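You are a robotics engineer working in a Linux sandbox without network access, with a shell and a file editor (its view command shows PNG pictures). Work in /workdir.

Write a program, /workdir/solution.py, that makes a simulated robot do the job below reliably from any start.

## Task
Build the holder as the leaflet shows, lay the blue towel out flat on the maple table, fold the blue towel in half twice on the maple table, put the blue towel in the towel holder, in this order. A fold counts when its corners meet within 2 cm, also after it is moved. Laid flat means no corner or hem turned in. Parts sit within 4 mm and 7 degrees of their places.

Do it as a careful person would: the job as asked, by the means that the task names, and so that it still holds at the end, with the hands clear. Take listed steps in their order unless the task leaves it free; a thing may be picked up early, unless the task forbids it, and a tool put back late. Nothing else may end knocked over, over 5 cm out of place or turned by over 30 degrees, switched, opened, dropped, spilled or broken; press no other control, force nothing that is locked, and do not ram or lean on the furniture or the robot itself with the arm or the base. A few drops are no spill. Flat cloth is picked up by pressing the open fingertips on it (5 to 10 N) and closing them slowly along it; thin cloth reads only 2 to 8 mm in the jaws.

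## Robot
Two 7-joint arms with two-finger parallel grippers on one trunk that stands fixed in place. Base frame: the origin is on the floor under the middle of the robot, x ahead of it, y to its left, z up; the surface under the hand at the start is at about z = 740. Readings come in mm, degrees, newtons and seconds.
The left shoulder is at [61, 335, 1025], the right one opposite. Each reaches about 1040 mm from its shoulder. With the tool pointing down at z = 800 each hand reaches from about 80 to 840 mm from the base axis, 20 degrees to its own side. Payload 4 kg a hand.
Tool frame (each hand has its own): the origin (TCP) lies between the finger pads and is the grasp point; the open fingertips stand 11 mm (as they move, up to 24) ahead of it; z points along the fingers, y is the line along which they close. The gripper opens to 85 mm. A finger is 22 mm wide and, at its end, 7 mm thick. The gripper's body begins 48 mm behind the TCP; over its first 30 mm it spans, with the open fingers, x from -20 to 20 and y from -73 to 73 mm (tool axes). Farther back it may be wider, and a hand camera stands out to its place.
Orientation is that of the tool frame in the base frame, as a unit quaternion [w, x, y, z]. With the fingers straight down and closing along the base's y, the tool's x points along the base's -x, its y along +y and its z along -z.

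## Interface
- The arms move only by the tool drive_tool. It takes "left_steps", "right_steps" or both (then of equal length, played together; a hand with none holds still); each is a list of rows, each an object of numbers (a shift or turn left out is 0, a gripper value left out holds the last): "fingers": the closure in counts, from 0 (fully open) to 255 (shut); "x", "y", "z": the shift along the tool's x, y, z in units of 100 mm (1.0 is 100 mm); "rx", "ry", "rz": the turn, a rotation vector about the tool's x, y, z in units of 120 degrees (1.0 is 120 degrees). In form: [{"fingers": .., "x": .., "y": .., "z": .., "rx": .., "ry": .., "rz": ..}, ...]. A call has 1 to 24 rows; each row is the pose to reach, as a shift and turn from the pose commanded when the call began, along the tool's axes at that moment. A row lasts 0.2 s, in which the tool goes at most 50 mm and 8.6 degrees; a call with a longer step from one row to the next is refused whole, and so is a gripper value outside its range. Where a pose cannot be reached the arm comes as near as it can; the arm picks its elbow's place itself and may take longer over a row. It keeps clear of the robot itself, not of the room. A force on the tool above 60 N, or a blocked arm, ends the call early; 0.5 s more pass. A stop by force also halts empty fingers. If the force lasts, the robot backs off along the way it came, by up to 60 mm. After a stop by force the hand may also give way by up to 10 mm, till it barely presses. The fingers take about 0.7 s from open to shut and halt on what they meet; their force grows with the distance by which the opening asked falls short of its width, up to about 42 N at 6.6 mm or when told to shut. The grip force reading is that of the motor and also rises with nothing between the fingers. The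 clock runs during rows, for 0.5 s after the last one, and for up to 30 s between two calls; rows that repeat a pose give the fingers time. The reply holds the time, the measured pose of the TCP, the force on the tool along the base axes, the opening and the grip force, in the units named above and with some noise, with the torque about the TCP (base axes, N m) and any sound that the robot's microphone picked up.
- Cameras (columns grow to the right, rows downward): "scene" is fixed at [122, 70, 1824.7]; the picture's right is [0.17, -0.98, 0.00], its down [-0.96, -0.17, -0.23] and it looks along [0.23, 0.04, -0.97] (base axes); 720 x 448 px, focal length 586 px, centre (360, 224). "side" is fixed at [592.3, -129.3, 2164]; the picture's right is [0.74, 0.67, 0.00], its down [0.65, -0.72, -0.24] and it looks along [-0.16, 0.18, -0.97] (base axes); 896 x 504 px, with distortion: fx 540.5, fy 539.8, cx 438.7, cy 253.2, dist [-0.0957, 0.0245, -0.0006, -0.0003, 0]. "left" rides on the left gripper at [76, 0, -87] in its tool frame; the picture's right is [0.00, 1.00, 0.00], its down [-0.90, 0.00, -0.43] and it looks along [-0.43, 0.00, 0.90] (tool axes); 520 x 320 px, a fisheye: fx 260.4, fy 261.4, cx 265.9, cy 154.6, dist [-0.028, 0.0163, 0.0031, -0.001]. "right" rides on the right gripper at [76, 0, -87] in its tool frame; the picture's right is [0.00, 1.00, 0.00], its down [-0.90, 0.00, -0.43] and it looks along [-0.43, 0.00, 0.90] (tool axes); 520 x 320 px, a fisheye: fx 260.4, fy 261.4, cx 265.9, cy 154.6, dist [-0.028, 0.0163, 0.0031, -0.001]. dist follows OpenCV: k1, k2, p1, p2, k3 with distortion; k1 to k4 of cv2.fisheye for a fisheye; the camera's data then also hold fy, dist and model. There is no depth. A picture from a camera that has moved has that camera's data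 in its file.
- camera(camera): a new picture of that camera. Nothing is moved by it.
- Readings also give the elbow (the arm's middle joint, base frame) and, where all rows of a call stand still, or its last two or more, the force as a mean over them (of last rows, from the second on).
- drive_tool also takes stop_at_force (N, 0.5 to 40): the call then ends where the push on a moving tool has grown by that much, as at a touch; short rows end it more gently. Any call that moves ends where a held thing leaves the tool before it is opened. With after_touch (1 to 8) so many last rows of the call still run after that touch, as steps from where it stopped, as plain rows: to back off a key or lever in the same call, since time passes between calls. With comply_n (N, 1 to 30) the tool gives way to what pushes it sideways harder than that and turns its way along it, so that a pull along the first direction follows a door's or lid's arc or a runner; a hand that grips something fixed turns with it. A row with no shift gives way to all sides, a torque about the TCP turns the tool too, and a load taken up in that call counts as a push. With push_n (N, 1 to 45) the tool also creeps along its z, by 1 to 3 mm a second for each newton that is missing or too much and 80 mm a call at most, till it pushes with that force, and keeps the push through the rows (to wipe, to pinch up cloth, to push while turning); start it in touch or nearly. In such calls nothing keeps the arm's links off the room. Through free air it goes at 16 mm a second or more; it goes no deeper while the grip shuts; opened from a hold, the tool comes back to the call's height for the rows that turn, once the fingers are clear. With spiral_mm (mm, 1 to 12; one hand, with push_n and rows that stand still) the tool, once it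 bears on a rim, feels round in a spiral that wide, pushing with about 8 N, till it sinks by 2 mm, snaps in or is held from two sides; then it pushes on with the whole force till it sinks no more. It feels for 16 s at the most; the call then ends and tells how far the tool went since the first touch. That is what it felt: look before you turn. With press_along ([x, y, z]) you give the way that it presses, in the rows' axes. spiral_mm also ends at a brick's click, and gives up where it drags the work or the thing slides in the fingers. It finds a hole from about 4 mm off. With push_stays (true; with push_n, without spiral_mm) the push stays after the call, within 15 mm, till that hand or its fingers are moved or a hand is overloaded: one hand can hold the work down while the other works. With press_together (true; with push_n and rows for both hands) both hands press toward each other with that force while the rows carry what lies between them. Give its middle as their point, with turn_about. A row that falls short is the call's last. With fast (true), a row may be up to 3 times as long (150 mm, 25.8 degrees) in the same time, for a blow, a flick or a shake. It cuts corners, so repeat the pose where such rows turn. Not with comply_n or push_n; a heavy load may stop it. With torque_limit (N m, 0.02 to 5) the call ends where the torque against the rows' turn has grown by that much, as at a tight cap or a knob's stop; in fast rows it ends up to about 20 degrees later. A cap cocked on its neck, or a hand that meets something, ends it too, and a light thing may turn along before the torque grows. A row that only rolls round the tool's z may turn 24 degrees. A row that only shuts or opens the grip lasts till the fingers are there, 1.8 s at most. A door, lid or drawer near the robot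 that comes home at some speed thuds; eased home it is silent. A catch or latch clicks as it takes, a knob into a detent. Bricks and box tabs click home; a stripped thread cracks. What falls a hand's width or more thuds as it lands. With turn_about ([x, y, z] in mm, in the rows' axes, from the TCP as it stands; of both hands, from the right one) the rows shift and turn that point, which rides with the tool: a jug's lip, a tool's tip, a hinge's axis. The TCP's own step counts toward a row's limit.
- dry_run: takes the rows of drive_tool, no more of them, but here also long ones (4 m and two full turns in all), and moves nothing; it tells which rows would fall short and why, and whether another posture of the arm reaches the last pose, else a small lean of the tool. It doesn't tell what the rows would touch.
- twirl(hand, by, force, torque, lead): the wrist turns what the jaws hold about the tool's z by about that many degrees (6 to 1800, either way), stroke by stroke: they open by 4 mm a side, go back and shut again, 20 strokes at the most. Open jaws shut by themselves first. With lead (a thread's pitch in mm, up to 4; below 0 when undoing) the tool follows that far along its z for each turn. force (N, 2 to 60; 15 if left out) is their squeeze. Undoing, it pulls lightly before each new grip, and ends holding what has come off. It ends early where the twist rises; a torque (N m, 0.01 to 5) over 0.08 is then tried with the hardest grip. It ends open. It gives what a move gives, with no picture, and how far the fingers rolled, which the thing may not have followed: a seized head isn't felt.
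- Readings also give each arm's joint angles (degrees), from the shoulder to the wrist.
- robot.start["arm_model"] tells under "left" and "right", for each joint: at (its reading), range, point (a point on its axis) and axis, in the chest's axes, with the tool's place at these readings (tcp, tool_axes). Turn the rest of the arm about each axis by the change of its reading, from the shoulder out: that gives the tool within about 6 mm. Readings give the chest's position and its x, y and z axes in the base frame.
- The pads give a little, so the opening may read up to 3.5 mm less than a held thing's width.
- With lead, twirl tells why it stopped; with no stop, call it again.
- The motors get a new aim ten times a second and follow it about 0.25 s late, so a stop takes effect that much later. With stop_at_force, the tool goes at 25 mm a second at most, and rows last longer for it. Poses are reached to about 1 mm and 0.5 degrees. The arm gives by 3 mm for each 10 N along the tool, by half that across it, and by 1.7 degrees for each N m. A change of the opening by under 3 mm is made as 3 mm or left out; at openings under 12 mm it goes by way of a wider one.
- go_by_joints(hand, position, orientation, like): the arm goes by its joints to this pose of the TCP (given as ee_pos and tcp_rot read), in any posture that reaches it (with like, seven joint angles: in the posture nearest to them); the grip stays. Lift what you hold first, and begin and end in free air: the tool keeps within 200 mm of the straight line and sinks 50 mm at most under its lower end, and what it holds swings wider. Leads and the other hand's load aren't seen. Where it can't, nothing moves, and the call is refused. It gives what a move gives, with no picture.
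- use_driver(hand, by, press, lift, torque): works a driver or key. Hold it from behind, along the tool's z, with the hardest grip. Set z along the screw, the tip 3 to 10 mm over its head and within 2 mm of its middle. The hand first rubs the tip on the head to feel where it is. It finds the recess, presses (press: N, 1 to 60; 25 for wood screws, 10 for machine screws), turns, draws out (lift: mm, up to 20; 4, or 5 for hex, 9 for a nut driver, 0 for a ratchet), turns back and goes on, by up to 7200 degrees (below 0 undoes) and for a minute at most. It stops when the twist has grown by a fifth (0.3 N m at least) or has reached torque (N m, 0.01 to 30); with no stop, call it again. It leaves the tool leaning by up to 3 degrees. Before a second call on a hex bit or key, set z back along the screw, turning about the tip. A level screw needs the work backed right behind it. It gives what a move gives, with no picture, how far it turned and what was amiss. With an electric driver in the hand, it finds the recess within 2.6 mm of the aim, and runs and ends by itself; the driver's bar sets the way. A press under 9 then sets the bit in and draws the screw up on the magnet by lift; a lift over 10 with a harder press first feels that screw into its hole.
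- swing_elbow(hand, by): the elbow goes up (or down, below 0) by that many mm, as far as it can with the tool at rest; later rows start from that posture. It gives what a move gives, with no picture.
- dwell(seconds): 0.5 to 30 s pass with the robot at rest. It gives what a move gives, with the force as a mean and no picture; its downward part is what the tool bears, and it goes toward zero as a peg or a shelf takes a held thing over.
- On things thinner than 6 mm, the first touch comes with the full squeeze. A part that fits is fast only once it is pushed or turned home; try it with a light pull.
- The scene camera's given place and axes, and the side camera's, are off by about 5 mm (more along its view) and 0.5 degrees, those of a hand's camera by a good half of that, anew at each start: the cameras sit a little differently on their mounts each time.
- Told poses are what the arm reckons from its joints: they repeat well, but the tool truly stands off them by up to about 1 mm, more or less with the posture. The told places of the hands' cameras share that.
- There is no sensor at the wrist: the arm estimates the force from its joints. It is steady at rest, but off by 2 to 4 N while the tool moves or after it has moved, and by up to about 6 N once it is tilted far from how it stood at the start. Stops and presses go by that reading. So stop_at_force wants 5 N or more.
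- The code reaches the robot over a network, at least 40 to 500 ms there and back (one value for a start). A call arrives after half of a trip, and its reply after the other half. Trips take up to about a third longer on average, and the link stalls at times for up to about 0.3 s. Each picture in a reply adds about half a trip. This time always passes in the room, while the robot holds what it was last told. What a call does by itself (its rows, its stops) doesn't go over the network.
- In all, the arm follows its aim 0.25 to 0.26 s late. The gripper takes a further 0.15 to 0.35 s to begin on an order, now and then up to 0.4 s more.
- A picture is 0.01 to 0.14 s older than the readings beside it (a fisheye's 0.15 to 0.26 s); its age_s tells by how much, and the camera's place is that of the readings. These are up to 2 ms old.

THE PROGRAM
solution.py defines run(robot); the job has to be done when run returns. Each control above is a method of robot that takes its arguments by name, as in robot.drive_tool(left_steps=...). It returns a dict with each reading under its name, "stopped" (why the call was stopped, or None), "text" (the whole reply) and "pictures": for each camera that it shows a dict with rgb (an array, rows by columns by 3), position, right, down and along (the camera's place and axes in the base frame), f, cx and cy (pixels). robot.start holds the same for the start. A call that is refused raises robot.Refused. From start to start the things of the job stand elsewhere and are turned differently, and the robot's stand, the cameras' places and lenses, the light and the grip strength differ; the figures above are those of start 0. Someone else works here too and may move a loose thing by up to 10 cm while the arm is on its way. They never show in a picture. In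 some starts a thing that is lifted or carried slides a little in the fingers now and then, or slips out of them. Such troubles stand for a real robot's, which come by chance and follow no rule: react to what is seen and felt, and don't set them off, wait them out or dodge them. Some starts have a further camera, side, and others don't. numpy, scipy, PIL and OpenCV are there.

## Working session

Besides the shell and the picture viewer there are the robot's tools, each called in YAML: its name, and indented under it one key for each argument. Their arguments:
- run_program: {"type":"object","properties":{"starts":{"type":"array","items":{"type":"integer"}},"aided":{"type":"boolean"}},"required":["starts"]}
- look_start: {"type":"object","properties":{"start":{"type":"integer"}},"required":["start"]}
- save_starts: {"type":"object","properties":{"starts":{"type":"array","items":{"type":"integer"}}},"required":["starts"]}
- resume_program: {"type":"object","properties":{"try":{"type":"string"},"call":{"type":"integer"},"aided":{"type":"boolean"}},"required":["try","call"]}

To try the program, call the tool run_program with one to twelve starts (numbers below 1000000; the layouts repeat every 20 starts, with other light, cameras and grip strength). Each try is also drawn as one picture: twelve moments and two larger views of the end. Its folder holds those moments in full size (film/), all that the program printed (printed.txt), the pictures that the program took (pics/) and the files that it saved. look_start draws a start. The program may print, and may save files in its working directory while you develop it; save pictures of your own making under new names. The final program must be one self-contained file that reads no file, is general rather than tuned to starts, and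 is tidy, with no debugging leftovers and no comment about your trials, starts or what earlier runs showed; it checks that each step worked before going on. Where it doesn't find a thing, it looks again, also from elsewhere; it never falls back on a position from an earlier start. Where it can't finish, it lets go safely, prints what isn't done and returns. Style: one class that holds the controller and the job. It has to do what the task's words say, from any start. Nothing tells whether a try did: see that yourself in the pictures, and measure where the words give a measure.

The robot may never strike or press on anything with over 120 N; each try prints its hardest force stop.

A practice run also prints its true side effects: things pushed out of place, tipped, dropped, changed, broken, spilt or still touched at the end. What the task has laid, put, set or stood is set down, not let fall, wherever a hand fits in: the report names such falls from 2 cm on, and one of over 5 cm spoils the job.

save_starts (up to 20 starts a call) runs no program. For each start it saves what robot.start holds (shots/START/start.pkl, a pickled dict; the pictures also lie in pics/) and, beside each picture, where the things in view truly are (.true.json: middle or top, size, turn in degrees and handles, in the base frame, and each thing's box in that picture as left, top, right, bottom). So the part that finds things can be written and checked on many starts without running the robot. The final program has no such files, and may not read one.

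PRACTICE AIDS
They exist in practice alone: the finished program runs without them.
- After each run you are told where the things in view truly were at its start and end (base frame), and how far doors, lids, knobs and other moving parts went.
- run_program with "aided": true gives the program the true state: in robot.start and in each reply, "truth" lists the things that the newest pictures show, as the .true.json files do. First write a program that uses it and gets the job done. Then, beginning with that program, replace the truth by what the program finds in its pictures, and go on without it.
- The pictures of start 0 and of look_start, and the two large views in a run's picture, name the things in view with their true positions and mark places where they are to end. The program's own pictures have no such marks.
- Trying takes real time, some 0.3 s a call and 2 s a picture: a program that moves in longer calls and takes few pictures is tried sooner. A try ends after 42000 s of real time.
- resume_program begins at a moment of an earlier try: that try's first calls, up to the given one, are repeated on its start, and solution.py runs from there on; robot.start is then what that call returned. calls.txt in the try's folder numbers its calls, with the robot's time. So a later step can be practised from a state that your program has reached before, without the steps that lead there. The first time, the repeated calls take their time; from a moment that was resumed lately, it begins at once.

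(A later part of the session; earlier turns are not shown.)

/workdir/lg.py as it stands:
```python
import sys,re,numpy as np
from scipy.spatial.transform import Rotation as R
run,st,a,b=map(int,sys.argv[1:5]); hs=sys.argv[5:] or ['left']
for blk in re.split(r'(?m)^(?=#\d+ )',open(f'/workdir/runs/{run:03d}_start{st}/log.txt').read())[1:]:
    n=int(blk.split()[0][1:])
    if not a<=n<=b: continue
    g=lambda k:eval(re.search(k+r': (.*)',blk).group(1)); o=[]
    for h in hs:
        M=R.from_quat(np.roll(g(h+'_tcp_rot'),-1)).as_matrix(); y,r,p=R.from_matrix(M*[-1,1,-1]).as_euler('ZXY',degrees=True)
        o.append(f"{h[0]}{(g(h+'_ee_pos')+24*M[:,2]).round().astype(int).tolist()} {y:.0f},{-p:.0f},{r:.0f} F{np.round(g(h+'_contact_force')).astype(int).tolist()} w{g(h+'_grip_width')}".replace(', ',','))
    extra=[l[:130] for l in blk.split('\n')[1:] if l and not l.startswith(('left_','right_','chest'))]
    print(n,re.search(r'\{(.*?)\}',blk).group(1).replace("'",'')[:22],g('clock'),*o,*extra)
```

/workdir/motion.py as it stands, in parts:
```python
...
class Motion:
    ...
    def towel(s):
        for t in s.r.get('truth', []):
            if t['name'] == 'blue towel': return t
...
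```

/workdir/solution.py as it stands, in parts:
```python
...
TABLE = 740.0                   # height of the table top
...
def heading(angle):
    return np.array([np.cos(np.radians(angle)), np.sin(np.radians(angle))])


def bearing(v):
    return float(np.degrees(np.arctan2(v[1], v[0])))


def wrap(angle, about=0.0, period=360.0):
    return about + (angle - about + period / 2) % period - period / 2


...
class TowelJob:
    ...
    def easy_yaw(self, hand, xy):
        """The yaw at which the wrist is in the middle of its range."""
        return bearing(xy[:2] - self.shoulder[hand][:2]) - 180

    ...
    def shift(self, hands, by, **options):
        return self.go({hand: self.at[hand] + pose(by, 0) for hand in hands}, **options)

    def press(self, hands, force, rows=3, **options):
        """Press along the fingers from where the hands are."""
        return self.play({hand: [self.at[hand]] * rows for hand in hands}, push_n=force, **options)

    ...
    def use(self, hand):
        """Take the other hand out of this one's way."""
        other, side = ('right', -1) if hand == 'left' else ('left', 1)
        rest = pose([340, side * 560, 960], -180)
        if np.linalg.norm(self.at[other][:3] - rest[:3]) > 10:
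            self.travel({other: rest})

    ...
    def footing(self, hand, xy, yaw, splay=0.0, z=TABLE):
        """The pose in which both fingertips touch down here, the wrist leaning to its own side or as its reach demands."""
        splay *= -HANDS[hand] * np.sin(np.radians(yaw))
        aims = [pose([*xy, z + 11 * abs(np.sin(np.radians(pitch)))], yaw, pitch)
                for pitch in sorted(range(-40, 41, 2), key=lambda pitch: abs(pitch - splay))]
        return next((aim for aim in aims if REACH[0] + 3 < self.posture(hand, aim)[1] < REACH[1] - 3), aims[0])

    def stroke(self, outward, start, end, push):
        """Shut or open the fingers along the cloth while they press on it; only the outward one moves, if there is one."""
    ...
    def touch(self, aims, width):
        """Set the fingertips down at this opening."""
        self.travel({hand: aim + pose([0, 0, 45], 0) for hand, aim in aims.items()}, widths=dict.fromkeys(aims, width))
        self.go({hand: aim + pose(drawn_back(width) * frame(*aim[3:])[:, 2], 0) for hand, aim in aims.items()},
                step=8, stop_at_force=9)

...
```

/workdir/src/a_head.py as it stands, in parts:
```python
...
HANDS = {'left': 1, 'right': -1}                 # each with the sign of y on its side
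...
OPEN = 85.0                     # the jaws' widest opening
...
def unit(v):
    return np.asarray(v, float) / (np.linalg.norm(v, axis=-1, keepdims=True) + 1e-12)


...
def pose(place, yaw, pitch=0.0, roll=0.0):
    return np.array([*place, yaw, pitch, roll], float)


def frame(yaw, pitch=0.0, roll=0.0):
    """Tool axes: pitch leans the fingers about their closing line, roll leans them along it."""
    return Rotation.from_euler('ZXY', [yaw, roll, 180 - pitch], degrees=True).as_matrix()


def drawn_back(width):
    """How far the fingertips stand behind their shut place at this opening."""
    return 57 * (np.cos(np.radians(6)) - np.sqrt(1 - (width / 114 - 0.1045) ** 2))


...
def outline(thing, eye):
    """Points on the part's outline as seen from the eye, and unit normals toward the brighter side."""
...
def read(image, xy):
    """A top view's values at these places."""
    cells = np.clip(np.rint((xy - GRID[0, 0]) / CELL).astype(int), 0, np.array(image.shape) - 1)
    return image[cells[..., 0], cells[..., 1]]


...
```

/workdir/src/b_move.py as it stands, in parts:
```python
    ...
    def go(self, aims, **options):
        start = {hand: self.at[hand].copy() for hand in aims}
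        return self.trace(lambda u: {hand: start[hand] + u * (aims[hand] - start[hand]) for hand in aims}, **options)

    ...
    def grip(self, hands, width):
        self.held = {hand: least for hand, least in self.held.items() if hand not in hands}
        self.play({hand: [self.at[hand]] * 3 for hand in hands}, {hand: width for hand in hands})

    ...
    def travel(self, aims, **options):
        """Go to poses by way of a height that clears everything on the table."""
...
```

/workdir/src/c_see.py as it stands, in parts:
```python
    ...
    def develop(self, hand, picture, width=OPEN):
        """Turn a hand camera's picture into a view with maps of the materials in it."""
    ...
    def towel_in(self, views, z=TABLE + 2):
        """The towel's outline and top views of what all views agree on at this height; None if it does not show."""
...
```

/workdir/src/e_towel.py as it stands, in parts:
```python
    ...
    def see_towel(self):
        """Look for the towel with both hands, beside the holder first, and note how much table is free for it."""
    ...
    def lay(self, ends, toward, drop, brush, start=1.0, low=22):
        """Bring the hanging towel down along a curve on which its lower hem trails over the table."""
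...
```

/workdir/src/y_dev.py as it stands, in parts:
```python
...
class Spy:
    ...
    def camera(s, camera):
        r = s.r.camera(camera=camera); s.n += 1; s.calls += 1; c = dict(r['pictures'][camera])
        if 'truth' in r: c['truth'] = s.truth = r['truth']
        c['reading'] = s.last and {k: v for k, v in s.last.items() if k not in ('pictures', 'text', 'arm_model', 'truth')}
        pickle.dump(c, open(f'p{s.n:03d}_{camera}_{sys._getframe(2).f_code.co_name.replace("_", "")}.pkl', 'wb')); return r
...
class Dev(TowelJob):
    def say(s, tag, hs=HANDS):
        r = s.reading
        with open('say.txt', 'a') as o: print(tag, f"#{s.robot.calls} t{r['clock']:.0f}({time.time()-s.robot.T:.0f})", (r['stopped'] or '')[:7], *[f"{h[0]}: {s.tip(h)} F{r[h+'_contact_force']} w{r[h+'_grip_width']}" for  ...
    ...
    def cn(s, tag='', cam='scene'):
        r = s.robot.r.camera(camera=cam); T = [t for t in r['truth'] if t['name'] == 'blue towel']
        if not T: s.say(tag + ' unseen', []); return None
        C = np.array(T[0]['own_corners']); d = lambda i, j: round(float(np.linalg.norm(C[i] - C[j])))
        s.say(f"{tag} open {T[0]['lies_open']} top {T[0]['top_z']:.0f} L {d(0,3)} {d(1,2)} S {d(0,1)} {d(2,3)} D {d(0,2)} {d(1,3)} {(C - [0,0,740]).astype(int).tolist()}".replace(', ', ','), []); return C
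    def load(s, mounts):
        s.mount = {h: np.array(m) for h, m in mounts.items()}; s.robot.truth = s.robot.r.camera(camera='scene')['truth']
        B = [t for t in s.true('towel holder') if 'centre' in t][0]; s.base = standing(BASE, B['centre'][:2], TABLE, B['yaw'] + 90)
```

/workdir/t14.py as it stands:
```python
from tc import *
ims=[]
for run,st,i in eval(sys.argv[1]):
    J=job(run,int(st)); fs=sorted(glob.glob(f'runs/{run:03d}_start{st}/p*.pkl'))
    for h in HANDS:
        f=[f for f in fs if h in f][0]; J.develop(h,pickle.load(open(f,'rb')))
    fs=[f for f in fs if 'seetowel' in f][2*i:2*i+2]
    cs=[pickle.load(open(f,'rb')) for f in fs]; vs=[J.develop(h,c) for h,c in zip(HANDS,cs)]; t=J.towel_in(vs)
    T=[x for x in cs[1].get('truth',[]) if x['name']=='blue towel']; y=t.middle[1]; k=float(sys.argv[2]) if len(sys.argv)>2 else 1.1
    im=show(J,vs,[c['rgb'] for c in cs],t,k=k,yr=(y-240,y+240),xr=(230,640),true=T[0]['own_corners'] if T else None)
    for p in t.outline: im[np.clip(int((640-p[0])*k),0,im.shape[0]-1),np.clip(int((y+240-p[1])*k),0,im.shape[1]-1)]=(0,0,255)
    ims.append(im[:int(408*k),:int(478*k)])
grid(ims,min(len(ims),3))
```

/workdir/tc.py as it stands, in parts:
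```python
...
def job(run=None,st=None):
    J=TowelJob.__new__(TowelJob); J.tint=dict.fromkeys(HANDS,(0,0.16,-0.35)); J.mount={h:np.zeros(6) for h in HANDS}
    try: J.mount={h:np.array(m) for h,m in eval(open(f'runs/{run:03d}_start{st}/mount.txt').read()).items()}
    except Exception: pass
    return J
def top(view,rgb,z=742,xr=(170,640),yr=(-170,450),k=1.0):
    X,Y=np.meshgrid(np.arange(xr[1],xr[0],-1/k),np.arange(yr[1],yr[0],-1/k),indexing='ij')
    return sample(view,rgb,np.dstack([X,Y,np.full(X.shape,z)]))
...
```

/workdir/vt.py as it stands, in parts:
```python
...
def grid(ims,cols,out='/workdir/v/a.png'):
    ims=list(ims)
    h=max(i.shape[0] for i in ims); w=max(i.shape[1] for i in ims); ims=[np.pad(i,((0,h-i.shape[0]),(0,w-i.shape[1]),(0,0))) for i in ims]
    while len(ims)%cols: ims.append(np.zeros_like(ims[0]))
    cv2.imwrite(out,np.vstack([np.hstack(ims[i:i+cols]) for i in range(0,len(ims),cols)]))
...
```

View /workdir/v/a.png

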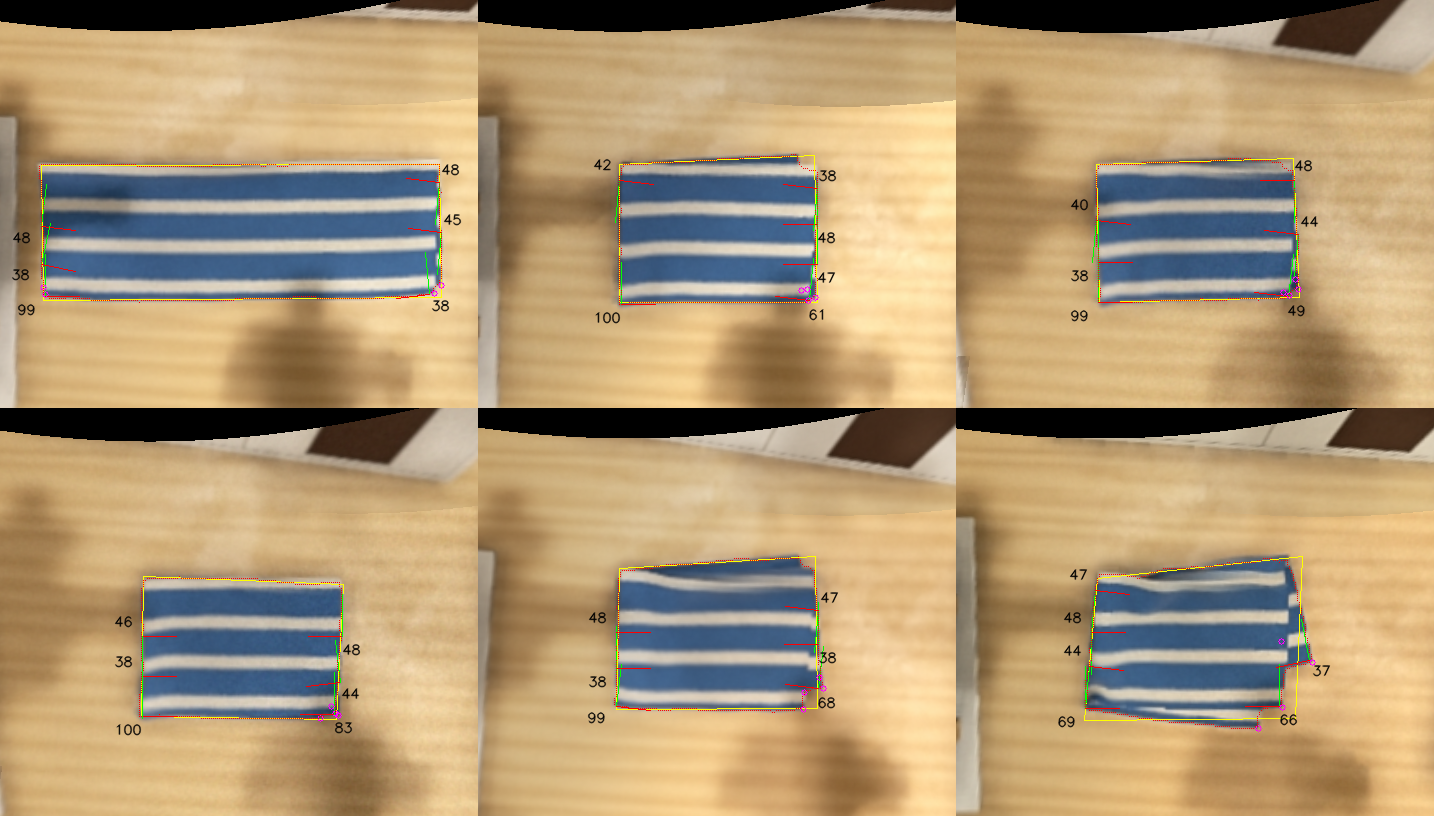

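```bash
cd /workdir; python lg.py 48 131 131 136 right | cut -c1-250 | sed 's/left joints allow[^]]*\]//; s/right joints allow[^]]*\]//'; grep -A25 "^#135 " runs/048_start131/log.txt | grep -i stopped | cut -c1-250; cat runs/048_start128/mount.txt | cut -c1-50; cat > lab.py <<'E'
class Lab(Dev):
    ims = []
    def snap(s, hand, tag, box=(130, 390, 120, 320)):
        c = s.robot.r.camera(camera=hand)['pictures'][hand]['rgb'][box[2]:box[3], box[0]:box[1]]
        im = cv2.resize(np.ascontiguousarray(c[..., ::-1]), None, fx=1.25, fy=1.25, interpolation=cv2.INTER_CUBIC)
        cv2.putText(im, tag, (3, 14), 0, 0.5, (0, 0, 255), 1, cv2.LINE_AA); s.ims.append(im)
    def sheet(s, cols, name='sheet.png'):
        ims = s.ims + [0 * s.ims[0]] * (-len(s.ims) % cols)
        cv2.imwrite(name, np.vstack([np.hstack(ims[i:i + cols]) for i in range(0, len(ims), cols)]))
    def aimj(s, hand, edge, out, gap, width, roll=0, yaw=None, pitch=None):
        """gap: how far the outer finger's inner face stands outside the edge"""
        xy = edge + (gap - width / 2) * out
        yaw = wrap(bearing(out) + 90, s.easy_yaw(hand, xy), 180) if yaw is None else yaw
        aim = s.footing(hand, xy, yaw)
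        if pitch is not None: aim[4] = pitch; aim[2] = TABLE + 11 * abs(np.sin(np.radians(pitch)))
        aim[5] = -roll * out @ heading(aim[3] + 90)
        return aim
E
cat > e35.py <<'E'
def run(robot):
    J = Lab(Spy(robot)); J.load(MOUNT); C = J.cn('start'); hand = 'left'; out = np.array([-1., 0])
    J.use(hand); hem = min(C[:, 0])
    for y, gap, width, moving, force, roll in ((260, -30, 48, 0, 20, 0), (170, 6, 48, 1, 7, 0), (80, 6, 48, 1, 15, 3), (-10, 6, 60, 0, 15, 0)):
        aim = J.aimj(hand, np.array([hem, y]), out, gap, width, roll); tag = f'g{gap} w{width} m{moving} f{force} r{roll}'
        J.touch({hand: aim}, width); J.press([hand], force); J.snap(hand, tag); J.say(tag, [hand])
        J.stroke({hand: out * moving}, width, width / 2, force); J.snap(hand, 'half'); J.say('half', [hand])
        J.stroke({hand: out * moving}, width / 2, 0, force); J.snap(hand, f'shut {J.width(hand)}'); J.say('shut', [hand])
        J.shift([hand], [0, 0, 50], step=10); J.snap(hand, f'up {J.width(hand)}'); J.say('up', [hand]); J.cn()
        J.shift([hand], [0, 0, -48], step=10); J.stroke({hand: out * moving}, 0, width, 4); J.shift([hand], [0, 0, 50], step=20); J.snap(hand, 'after'); J.cn()
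        J.sheet(5)
E
cat > mkl.sh <<'E'
#!/bin/bash
# mkl.sh eN.py run start : lab build with that try's camera mounts
cd /workdir; (cat src/[a-x]_*.py src/y_dev.py lab.py; echo "MOUNT = $(cat runs/$(printf %03d $2)_start$3/mount.txt)"; cat $1) > solution.py; python -c "import solution"
E
chmod +x mkl.sh; ./mkl.sh e35.py 48 128
```

```text
131  251.9 r[402,253,900] -172,-0,-1 F[0,-1,1] w31.6 
132  253.0 r[404,251,785] -172,0,0 F[0,-1,1] w31.6 
133 stop_at_force: 9 255.4 r[403,252,742] -172,0,0 F[-1,0,5] w32.0 
134 push_n: 7 256.6 r[403,252,742] -172,0,0 F[-2,-1,9] w32.0 
135 push_n: 7 260.6 r[405,253,743] -172,-0,-0 F[0,-1,1] w4.0  stopped in row 7 (right hand): the held thing left the tool; the commanded pose is now the measured one
136  262.2 r[405,254,783] -172,-0,-0 F[0,0,-1] w4.0 
stopped in row 7 (right hand): the held thing left the tool; the commanded pose is now the measured one
{'left': [-0.8065454356131485, 3.0623677308477517,
```

resume_program:
  try: "048_start128"
  call: 100
  aided: true

```text
start 128: the program ran to its end; ended at 402 s after 86 calls; force stops 0; side effects: none; picture: runs/049_start128/film.png
truly, at the start (base frame, mm): towel holder middle [383.0, -256.0, 749.0], turned -101.0 degrees; side slat middle [380.0, 455.0, 782.0], turned -90.0 degrees; side slat middle [380.0, 415.0, 782.0], turned -90.0 degrees; cross slat middle [380.0, 375.0, 786.0], turned -90.0 degrees; blue towel middle [382.0, 86.0, 761.0], its own corners [[458.0, -4.0, 741.0], [402.0, 83.0, 741.0], [352.0, 247.0, 741.0], [470.0, 91.0, 741.0]], 27% lying open; maple table top [585.0, 70.0, 740.0], turned -90.0 degrees; towel holder top [366.0, -253.0, 759.0], turned -101.0 degrees; slat board middle [380.0, 415.0, 754.0], turned -90.0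 degrees; towel holder leaflet middle [722.0, 42.0, 873.0], turned -93.0 degrees; filter base middle [866.0, 498.0, 772.0], turned -78.0 degrees
truly, at the end (base frame, mm): towel holder middle [383.0, -256.0, 749.0], turned -101.0 degrees; side slat middle [380.0, 455.0, 782.0], turned -90.0 degrees; side slat middle [380.0, 415.0, 782.0], turned -90.0 degrees; cross slat middle [380.0, 375.0, 786.0], turned -90.0 degrees; blue towel middle [400.0, 119.0, 746.0], its own corners [[391.0, -47.0, 749.0], [315.0, -14.0, 741.0], [333.0, 292.0, 746.0], [342.0, 305.0, 741.0]], 43% lying open; maple table top [585.0, 70.0, 740.0], turned -90.0 degrees; towel holder top [366.0, -253.0, 759.0], turned -101.0 degrees; towel holder leaflet middle [722.0, 42.0, 873.0], turned -93.0 degrees; slat board middle [380.0, 415.0, 754.0], turned -90.0 degrees
```

```bash
cd /workdir; sed -E 's/ t[0-9]+\([0-9]+\)//; s/ +/ /g' runs/049_start128/say.txt | cut -c1-150; cp runs/049_start128/sheet.png v/a.png
```

```text
start open 0.51 top 759 L 398 389 S 11 8 D 396 391 [[355,-78,1],[347,-71,1],[346,318,5],[353,320,1]] #0 
g-30 w48 m0 f20 r0 #5 l: [400.8 259.2 738.9] F[-2.1, 0.4, 21.3] w49.7
half #7 stopped l: [400.8 258.9 741. ] F[0.1, -0.1, 1.1] w40.5
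shut #9 l: [400.6 258.2 741.9] F[-4.9, 1.8, 18.8] w2.3
up #10 l: [401.7 259.4 783.7] F[-0.4, 1.2, -2.4] w2.1
 open 0.47 top 801 L 391 381 S 15 40 D 390 380 [[352,-70,1],[342,-59,1],[393,318,12],[355,321,1]] #10 
 open 0.49 top 759 L 394 379 S 16 10 D 391 382 [[352,-70,1],[342,-58,1],[354,321,6],[346,324,1]] #14 
g6 w48 m1 f7 r0 #19 l: [365. 169.9 738.3] F[0.3, 0.6, 5.7] w49.2
half #21 l: [376.1 169.9 741.5] F[-1.3, -1.5, 6.6] w23.7
shut #23 l: [387.7 170.1 742.1] F[-2.4, -1.0, 7.8] w2.3
up #24 l: [387.2 170.4 788.5] F[2.4, -1.2, -2.0] w2.1
 open 0.45 top 809 L 366 321 S 41 16 D 357 330 [[346,-62,1],[326,-26,1],[335,295,13],[340,304,1]] #24 
 open 0.47 top 770 L 371 320 S 41 18 D 356 335 [[346,-62,1],[326,-26,1],[333,294,6],[341,309,1]] #28 
g6 w48 m1 f15 r3 #33 l: [364. 80.5 738. ] F[-1.5, 2.9, 15.2] w49.9
half #35 l: [378.1 78.4 740.4] F[-0.9, 0.6, 13.9] w24.8
shut #37 l: [388.8 78.4 741.2] F[-5.3, 0.0, 15.0] w14.0
up #38 l: [388.7 80.2 783.4] F[1.9, 0.0, -2.9] w14.0
 open 0.44 top 809 L 344 278 S 52 17 D 329 293 [[336,-48,1],[327,3,1],[327,281,7],[333,296,1]] #38 
 open 0.47 top 770 L 350 293 S 43 18 D 335 308 [[303,-49,2],[297,-6,1],[327,285,6],[335,300,1]] #42 
g6 w60 m0 f15 r0 #47 l: [369.6 -11. 736.3] F[-1.6, 2.2, 15.9] w62.1
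half #49 l: [371.1 -12.4 741.3] F[-0.1, -0.2, 13.1] w31.5
shut #51 l: [370.1 -12.4 742.1] F[-1.1, -0.2, 14.7] w3.7
up #52 l: [369.5 -9. 784. ] F[1.6, 0.1, -1.5] w3.7
 open 0.4 top 813 L 354 294 S 50 17 D 340 309 [[350,-49,10],[332,-3,19],[333,291,6],[342,305,1]] #52 
 open 0.43 top 772 L 355 307 S 83 17 D 344 320 [[391,-47,9],[315,-14,1],[333,292,6],[342,305,1]] #56 
```

View /workdir/runs/049_start128/sheet.png

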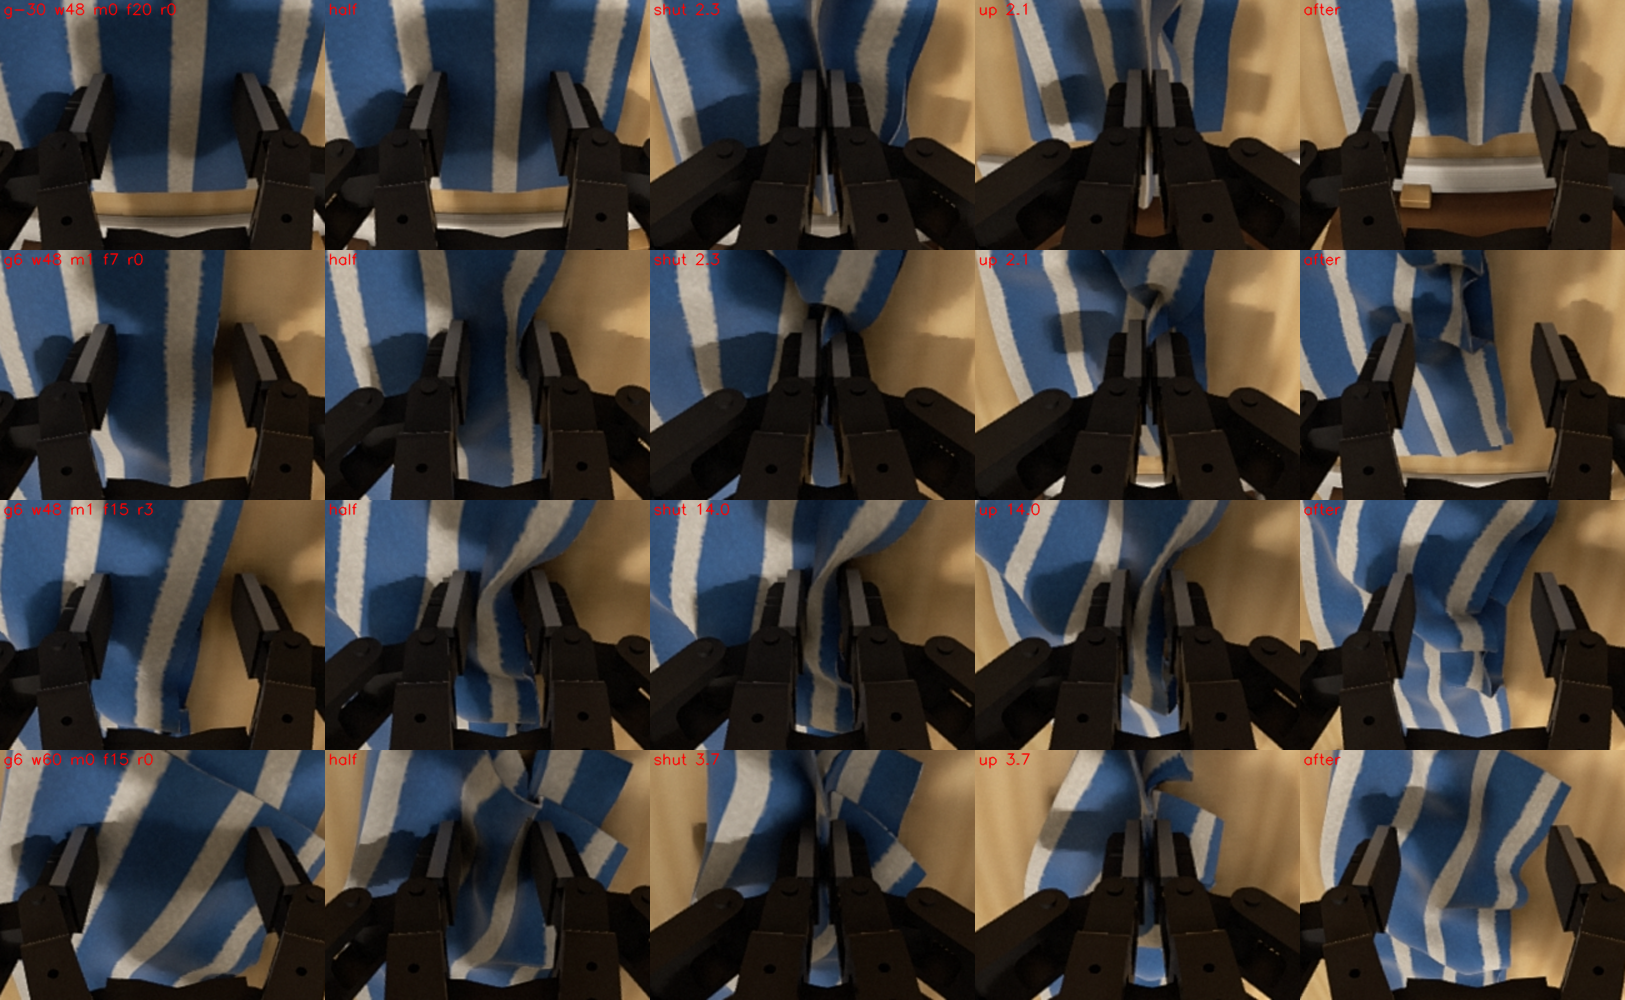

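```bash
cd /workdir; cat >> lab.py <<'E'
    def truetowel(s):
        """towel of the last look"""
        return s.see_towel()
    def geom(s, towel, toward, end, spots, splay):
        corners = np.roll(towel.corners, int(abs(unit(towel.corners[1] - towel.corners[0]) @ toward) < 0.7), 0)
        right, left = sorted(((corners[0] + corners[1]) / 2, (corners[2] + corners[3]) / 2), key=sum)
        length = (corners[1] - corners[0] + corners[2] - corners[3]) / 2
        line = unit(unit(left - right) + heading(wrap(bearing(length) + 90, bearing(left - right), 180)))
        aims, ends = {}, {}
        for hand, inset in spots.items():
            offset = HANDS[hand] * (np.linalg.norm(left - right) / 2 - inset)
            xy = (left + right) / 2 + offset * line
            yaw = wrap(bearing(-HANDS[hand] * line), s.easy_yaw(hand, xy)); z = TABLE + 11 * np.sin(np.radians(splay))
            aims[hand] = pose([*xy, z], yaw, splay); ends[hand] = pose([*(end + offset * toward[::-1]), z], 90 * round(yaw / 90), splay)
        return aims, ends, np.linalg.norm(length)
E
cat > e36.py <<'E'
def run(robot):
    J = Lab(Spy(robot)); J.load(MOUNT); t = J.see_towel(); toward = np.array([0, 1.])
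    aims, ends, L = J.geom(t, toward, np.array([t.middle[0], np.mean(J.lane) + 95]), {'left': 19, 'right': 20}, 16)
    J.travel({h: a + pose([0, 0, 45], 0) for h, a in aims.items()}, widths={'left': 48, 'right': 60}); J.snap('right', 'hover')
    J.go({'left': aims['left'] + pose(drawn_back(48) * frame(*aims['left'][3:])[:, 2], 0)}, step=8, stop_at_force=9)
    J.stroke({'left': (0, 0)}, 48, 0, 7); J.snap('right', f'shut {J.width("left")}'); J.snap('left', 'left'); J.cn('shut')
    for i in range(3):
        J.shift(['left'], [0, 0, 15], step=10); J.snap('right', f'up {J.width("left")}'); J.cn('up')
    J.shift(['left'], [0, 0, -30], step=10); J.snap('right', f'down {J.width("left")}'); J.cn('down')
    J.go({'right': aims['right'] + pose(drawn_back(60) * frame(*aims['right'][3:])[:, 2], 0)}, step=8, stop_at_force=9); J.snap('right', 'touch')
    J.stroke({'right': (0, 0)}, 60, 30, 5); J.snap('right', 'half')
    J.stroke({'right': (0, 0)}, 30, 0, 5); J.snap('right', f'shut {J.width("right")}'); J.say('shut')
    J.go({h: a + pose([0, 0, 45], 0) for h, a in aims.items()}, step=10); J.snap('right', f'up {J.width("right")}'); J.say('up')
    drop = (L - 48) / 2
    J.shift(aims, [0, 0, drop - 20], step=20); J.cn('hung'); J.snap('right', 'hung'); J.snap('left', 'hung')
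    J.lay(ends, toward, drop, 70, low=8); J.say('low'); J.cn('low'); J.snap('right', 'low')
    J.grip(aims, 30); J.shift(aims, [0, 0, 70], step=20); J.cn('end'); J.snap('right', 'end'); J.sheet(5)
    print(re.sub(r' F\[.*?\]| t\d+\(\d+\)', '', open('say.txt').read()))
import re
E
./mkl.sh e36.py 48 128
```

```text
(no output)
```

resume_program:
  try: "048_start128"
  call: 100
  aided: true

```text
start 128: the program ran to its end; ended at 334 s after 50 calls; force stops 0; side effects: none; picture: runs/050_start128/film.png
truly, at the start (base frame, mm): towel holder middle [383.0, -256.0, 749.0], turned -101.0 degrees; side slat middle [380.0, 455.0, 782.0], turned -90.0 degrees; side slat middle [380.0, 415.0, 782.0], turned -90.0 degrees; cross slat middle [380.0, 375.0, 786.0], turned -90.0 degrees; blue towel middle [382.0, 86.0, 761.0], its own corners [[458.0, -4.0, 741.0], [402.0, 83.0, 741.0], [352.0, 247.0, 741.0], [470.0, 91.0, 741.0]], 27% lying open; maple table top [585.0, 70.0, 740.0], turned -90.0 degrees; towel holder top [366.0, -253.0, 759.0], turned -101.0 degrees; slat board middle [380.0, 415.0, 754.0], turned -90.0 degrees; towel holder leaflet middle [722.0, 42.0, 873.0], turned -93.0 degrees; filter base middle [866.0, 498.0, 772.0], turned -78.0 degrees
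truly, at the end (base frame, mm): towel holder middle [383.0, -256.0, 749.0], turned -101.0 degrees; side slat middle [380.0, 455.0, 782.0], turned -90.0 degrees; side slat middle [380.0, 415.0, 782.0], turned -90.0 degrees; cross slat middle [380.0, 375.0, 786.0], turned -90.0 degrees; blue towel middle [415.0, 143.0, 746.0], its own corners [[349.0, 40.0, 741.0], [329.0, 67.0, 741.0], [337.0, 73.0, 741.0], [372.0, 52.0, 741.0]], 28% lying open; maple table top [585.0, 70.0, 740.0], turned -90.0 degrees; towel holder top [366.0, -253.0, 759.0], turned -101.0 degrees; slat board middle [380.0, 415.0, 754.0], turned -90.0 degrees; towel holder leaflet middle [722.0, 42.0, 873.0], turned -93.0 degrees
SEE p2 stray 9 sides [133. 398. 136. 398.] mid [409. 123.] | open 0.51 top 759 L 398 389 S 11 8 D 396 391 [[355,-78,1],[347,-71,1],[346,318,5],[353,320,1]] #5 
shut open 0.47 top 766 L 382 372 S 11 8 D 380 374 [[371,-71,1],[363,-63,1],[365,309,6],[371,311,1]] #10 
up open 0.48 top 775 L 382 372 S 11 7 D 380 374 [[371,-71,1],[363,-63,1],[365,309,5],[371,311,1]] #11 
up open 0.47 top 793 L 372 363 S 10 7 D 370 365 [[372,-65,1],[365,-58,1],[365,305,5],[371,307,1]] #12 
up open 0.45 top 808 L 359 349 S 11 7 D 357 351 [[374,-59,1],[366,-51,1],[366,298,5],[372,300,1]] #13 
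down open 0.46 top 778 L 362 352 S 11 8 D 360 354 [[374,-60,1],[367,-52,1],[366,300,5],[373,302,1]] #14 
shut #19  l: [454.7 122.  758.2] w6.4 r: [361.8 121.6 743.9] w3.9
up #20  l: [456.7 123.3 788.4] w6.4 r: [361.3 121.  786.9] w3.7
hung open 0.08 top 971 L 27 17 S 33 34 D 42 35 [[371,116,17],[354,127,43],[347,142,40],[375,143,20]] #21 
low #24  l: [456.4 211.1 751.7] w6.0 r: [364.1 210.4 752.5] w3.7
low open 0.26 top 781 L 25 10 S 35 40 D 36 45 [[353,39,1],[331,66,1],[339,72,1],[374,52,1]] #24 
end open 0.28 top 771 L 26 10 S 34 41 D 35 46 [[349,40,1],[329,67,1],[337,73,1],[372,52,1]] #26
```

View /workdir/runs/050_start128/sheet.png

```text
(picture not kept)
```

```bash
cd /workdir; cat > e37.py <<'E'
def run(robot):
    J = Lab(Spy(robot)); J.load(MOUNT); t = J.see_towel(); toward = np.array([0, 1.]); box = (110, 410, 60, 320)
    aims, ends, L = J.geom(t, toward, np.array([t.middle[0], np.mean(J.lane) + 95]), {'left': 20}, 6)
    J.travel({'left': aims['left'] + pose([0, 0, 45], 0), 'right': pose([270, t.middle[1], 860], 0, 30)}, widths={'left': 56, 'right': OPEN})
    J.go({'left': aims['left'] + pose(drawn_back(56) * frame(*aims['left'][3:])[:, 2], 0)}, step=8, stop_at_force=9)
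    J.stroke({'left': (0, 0)}, 56, 0, 7); J.snap('right', f'shut {J.width("left")}', box); J.cn('shut')
    for i in range(4):
        J.shift(['left'], [0, 0, 50], step=15); J.snap('right', f'up {J.width("left")}', box); J.cn('up')
    drop = (L - 56) / 2; J.use('left')
    J.lay(ends, toward, drop, 70, low=8); J.say('low'); J.cn('low'); J.snap('left', 'low', box)
    J.grip(aims, 30); J.shift(aims, [0, 0, 70], step=20); J.cn('end'); J.snap('left', 'end', box); J.sheet(4)
    print(re.sub(r' F\[.*?\]| t\d+\(\d+\)', '', open('say.txt').read()))
import re
E
./mkl.sh e37.py 48 128
```

```text
(no output)
```

resume_program:
  try: "048_start128"
  call: 100
  aided: true

```text
start 128: the program ran to its end; ended at 318 s after 36 calls; force stops 0; side effects: none; picture: runs/051_start128/film.png
truly, at the start (base frame, mm): towel holder middle [383.0, -256.0, 749.0], turned -101.0 degrees; side slat middle [380.0, 455.0, 782.0], turned -90.0 degrees; side slat middle [380.0, 415.0, 782.0], turned -90.0 degrees; cross slat middle [380.0, 375.0, 786.0], turned -90.0 degrees; blue towel middle [382.0, 86.0, 761.0], its own corners [[458.0, -4.0, 741.0], [402.0, 83.0, 741.0], [352.0, 247.0, 741.0], [470.0, 91.0, 741.0]], 27% lying open; maple table top [585.0, 70.0, 740.0], turned -90.0 degrees; towel holder top [366.0, -253.0, 759.0], turned -101.0 degrees; slat board middle [380.0, 415.0, 754.0], turned -90.0 degrees; towel holder leaflet middle [722.0, 42.0, 873.0], turned -93.0 degrees; filter base middle [866.0, 498.0, 772.0], turned -78.0 degrees
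truly, at the end (base frame, mm): towel holder middle [383.0, -256.0, 749.0], turned -101.0 degrees; side slat middle [380.0, 455.0, 782.0], turned -90.0 degrees; side slat middle [380.0, 415.0, 782.0], turned -90.0 degrees; cross slat middle [380.0, 375.0, 786.0], turned -90.0 degrees; blue towel middle [447.0, 117.0, 753.0], its own corners [[450.0, 51.0, 765.0], [381.0, 38.0, 741.0], [397.0, 72.0, 741.0], [465.0, 69.0, 741.0]], 29% lying open; maple table top [585.0, 70.0, 740.0], turned -90.0 degrees; towel holder top [366.0, -253.0, 759.0], turned -101.0 degrees; slat board middle [380.0, 415.0, 754.0], turned -90.0 degrees; towel holder leaflet middle [722.0, 42.0, 873.0], turned -93.0 degrees
SEE p2 stray 10 sides [132. 398. 136. 398.] mid [409. 123.] | open 0.51 top 759 L 398 389 S 11 8 D 396 391 [[355,-78,1],[347,-71,1],[346,318,5],[353,320,1]] #5 
shut open 0.48 top 763 L 386 377 S 10 6 D 385 378 [[375,-69,1],[369,-61,1],[381,316,5],[385,317,1]] #10 
up open 0.45 top 805 L 369 359 S 10 5 D 367 361 [[378,-61,1],[372,-53,1],[382,306,5],[385,308,1]] #11 
up open 0.35 top 856 L 293 279 S 13 6 D 290 282 [[386,-29,1],[380,-18,2],[379,261,5],[382,264,1]] #12 
up open 0.21 top 907 L 171 156 S 12 7 D 168 160 [[396,24,1],[391,35,2],[381,191,5],[385,195,1]] #13 
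up open 0.12 top 956 L 71 44 S 38 45 D 42 87 [[434,80,1],[397,80,9],[417,118,2],[448,150,1]] #14 
low #19  l: [456.1 210.2 749.4] w2.1 r: [ 338.3 -559.1  959.6] w85.1
low open 0.27 top 795 L 32 35 S 75 67 D 61 86 [[452,60,28],[384,45,1],[399,77,2],[466,71,1]] #19 
end open 0.29 top 794 L 34 38 S 74 68 D 62 90 [[450,51,25],[381,38,1],[397,72,1],[465,69,1]] #21
```

View /workdir/runs/051_start128/sheet.png

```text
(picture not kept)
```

```bash
cd /workdir; python t14.py "[(48,129,1),(48,129,2),(48,129,3),(48,129,4),(48,129,5),(48,131,1)]" 0.9
```

```text
(no output)
```

View /workdir/v/a.png

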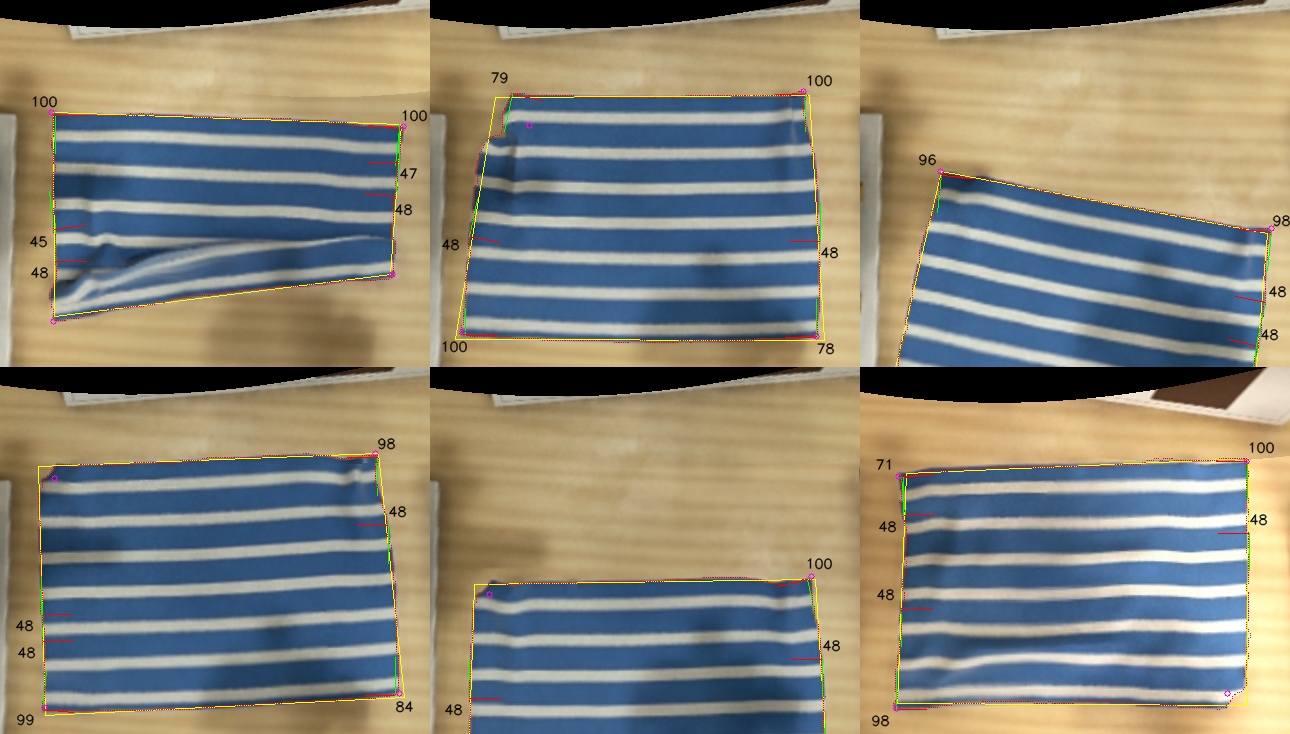

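```bash
cd /workdir; cat > t20.py <<'E'
from tc import *
np.set_printoptions(precision=1,suppress=True,linewidth=200)
run=int(sys.argv[1])
for d in sorted(glob.glob(f'runs/{run:03d}_start*')):
    st=int(d.split('start')[1]); J=job(run,st); fs=sorted(glob.glob(d+'/p*.pkl'))
    for h in HANDS: J.develop(h,pickle.load(open([f for f in fs if h in f][0],'rb')))
    fs=[f for f in fs if 'seetowel' in f]; out=[]
    for i in range(len(fs)//2):
        cs=[pickle.load(open(f,'rb')) for f in fs[2*i:2*i+2]]
        T=[x for x in cs[1].get('truth',[]) if x['name']=='blue towel']
        if not T or not (T[0]['lies_open']>0.97 or 0.47<T[0]['lies_open']<0.53): continue
        vs=[J.develop(h,c) for h,c in zip(HANDS,cs)]; t=J.towel_in(vs); C=np.array(T[0]['own_corners'])
        if T[0]['lies_open']>0.9: out.append('F '+' '.join(str((t.corners[np.linalg.norm(t.corners-c[:2],axis=1).argmin()]-c[:2]).round().astype(int)) for c in C))
        else:
            o=t.outline[abs(t.outline[:,1]-t.middle[1])<20]; near=o[o[:,0]<t.middle[0],0].mean(); far=o[o[:,0]>t.middle[0],0].mean()
            out.append(f'S mid hem {near:.1f} crease {far:.1f} fit {np.sort(t.corners[:,0]).reshape(2,2).mean(1)} top {C[[1,2],0].mean()} low {C[[0,3],0].mean()} dy {C[0,1]-C[1,1]} {C[3,1]-C[2,1]}')
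    print(st,*out)
E
python t20.py 48
```

```text
128 F [-5 -3] [-3  0] [-8  3] [-5  2] S mid hem 341.3 crease 476.0 fit [341.5 475.5] top 346.5 low 354.0 dy -7.0 2.0
129 F [-1 -3] [-4 -6] [-8 -1] [13 18]
130 F [-5  2] [-3 -3] [-9  2] [-1  1] S mid hem 340.0 crease 474.7 fit [341.2 475.7] top 348.5 low 351.0 dy -9.0 0.0
131 F [1 0] [-5 -1] [-5  0] [ 3 -3] S mid hem 340.0 crease 474.2 fit [341.8 477.2] top 346.5 low 350.5 dy -8.0 -3.0
132 F [0 2] [-4  0] [-10   3] [0 1] S mid hem 339.4 crease 473.8 fit [340.8 473.9] top 345.5 low 352.5 dy -9.0 1.0
133 F [-4  2] [-4  1] [-9  1] [-2  0] S mid hem 339.5 crease 471.4 fit [340.8 472.1] top 348.0 low 351.0 dy -7.0 0.0
134 F [-2  1] [-6 -2] [-11   4] [-2 -1] S mid hem 342.0 crease 477.4 fit [343.3 476.2] top 350.0 low 353.5 dy -9.0 0.0
135 F [-4 -4] [-13  -8] [-10   4] [-1 -2] S mid hem 340.0 crease 475.5 fit [340.3 474.8] top 349.5 low 353.0 dy -17.0 2.0
136 F [-1 -3] [-4  0] [-7  3] [-3 -1] S mid hem 340.0 crease 472.4 fit [341.1 473.8] top 346.5 low 350.0 dy -7.0 6.0
137 F [-4 -1] [-5 -3] [-5  1] [ 3 -1] S mid hem 342.0 crease 476.0 fit [342.4 476. ] top 347.0 low 354.0 dy -10.0 -4.0
138
139 F [-3 -1] [-2 -2] [-11   4] [ 12 -10] S mid hem 340.0 crease 473.9 fit [340.6 473.4] top 344.0 low 349.5 dy -7.0 -1.0
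```

```bash
cd /workdir; cat > t21.py <<'E'
from tc import *
ims=[]
for run,st,i in ((48,130,2),(48,130,3),(48,133,3)):
    J=job(run,st); fs=sorted(glob.glob(f'runs/{run:03d}_start{st}/p*.pkl'))
    for h in HANDS: J.develop(h,pickle.load(open([f for f in fs if h in f][0],'rb')))
    fs=[f for f in fs if 'seetowel' in f][2*i:2*i+2]; cs=[pickle.load(open(f,'rb')) for f in fs]; vs=[J.develop(h,c) for h,c in zip(HANDS,cs)]; t=J.towel_in(vs)
    C=np.array([x for x in cs[1]['truth'] if x['name']=='blue towel'][0]['own_corners']); print([v.place.round() for v in vs])
    for c in C:
        for v,cc in zip(vs,cs):
            k=4; im=top(v,cc['rgb'][...,::-1].copy(),c[2],(c[0]-22,c[0]+22),(c[1]-22,c[1]+22),k).copy(); cv2.circle(im,(88,88),3,(255,0,255),1)
            for p in t.outline: cv2.circle(im,(int(88-(p[1]-c[1])*k),int(88-(p[0]-c[0])*k)),1,(0,0,255),-1)
            ims.append(im)
grid(ims,8)
E
python t21.py
```

```text
[array([ 522.,  230., 1166.]), array([ 386.,   16., 1169.])]
[array([ 524.,  230., 1166.]), array([ 385.,   17., 1169.])]
[array([ 529.,  361., 1174.]), array([ 386.,  139., 1174.])]
```

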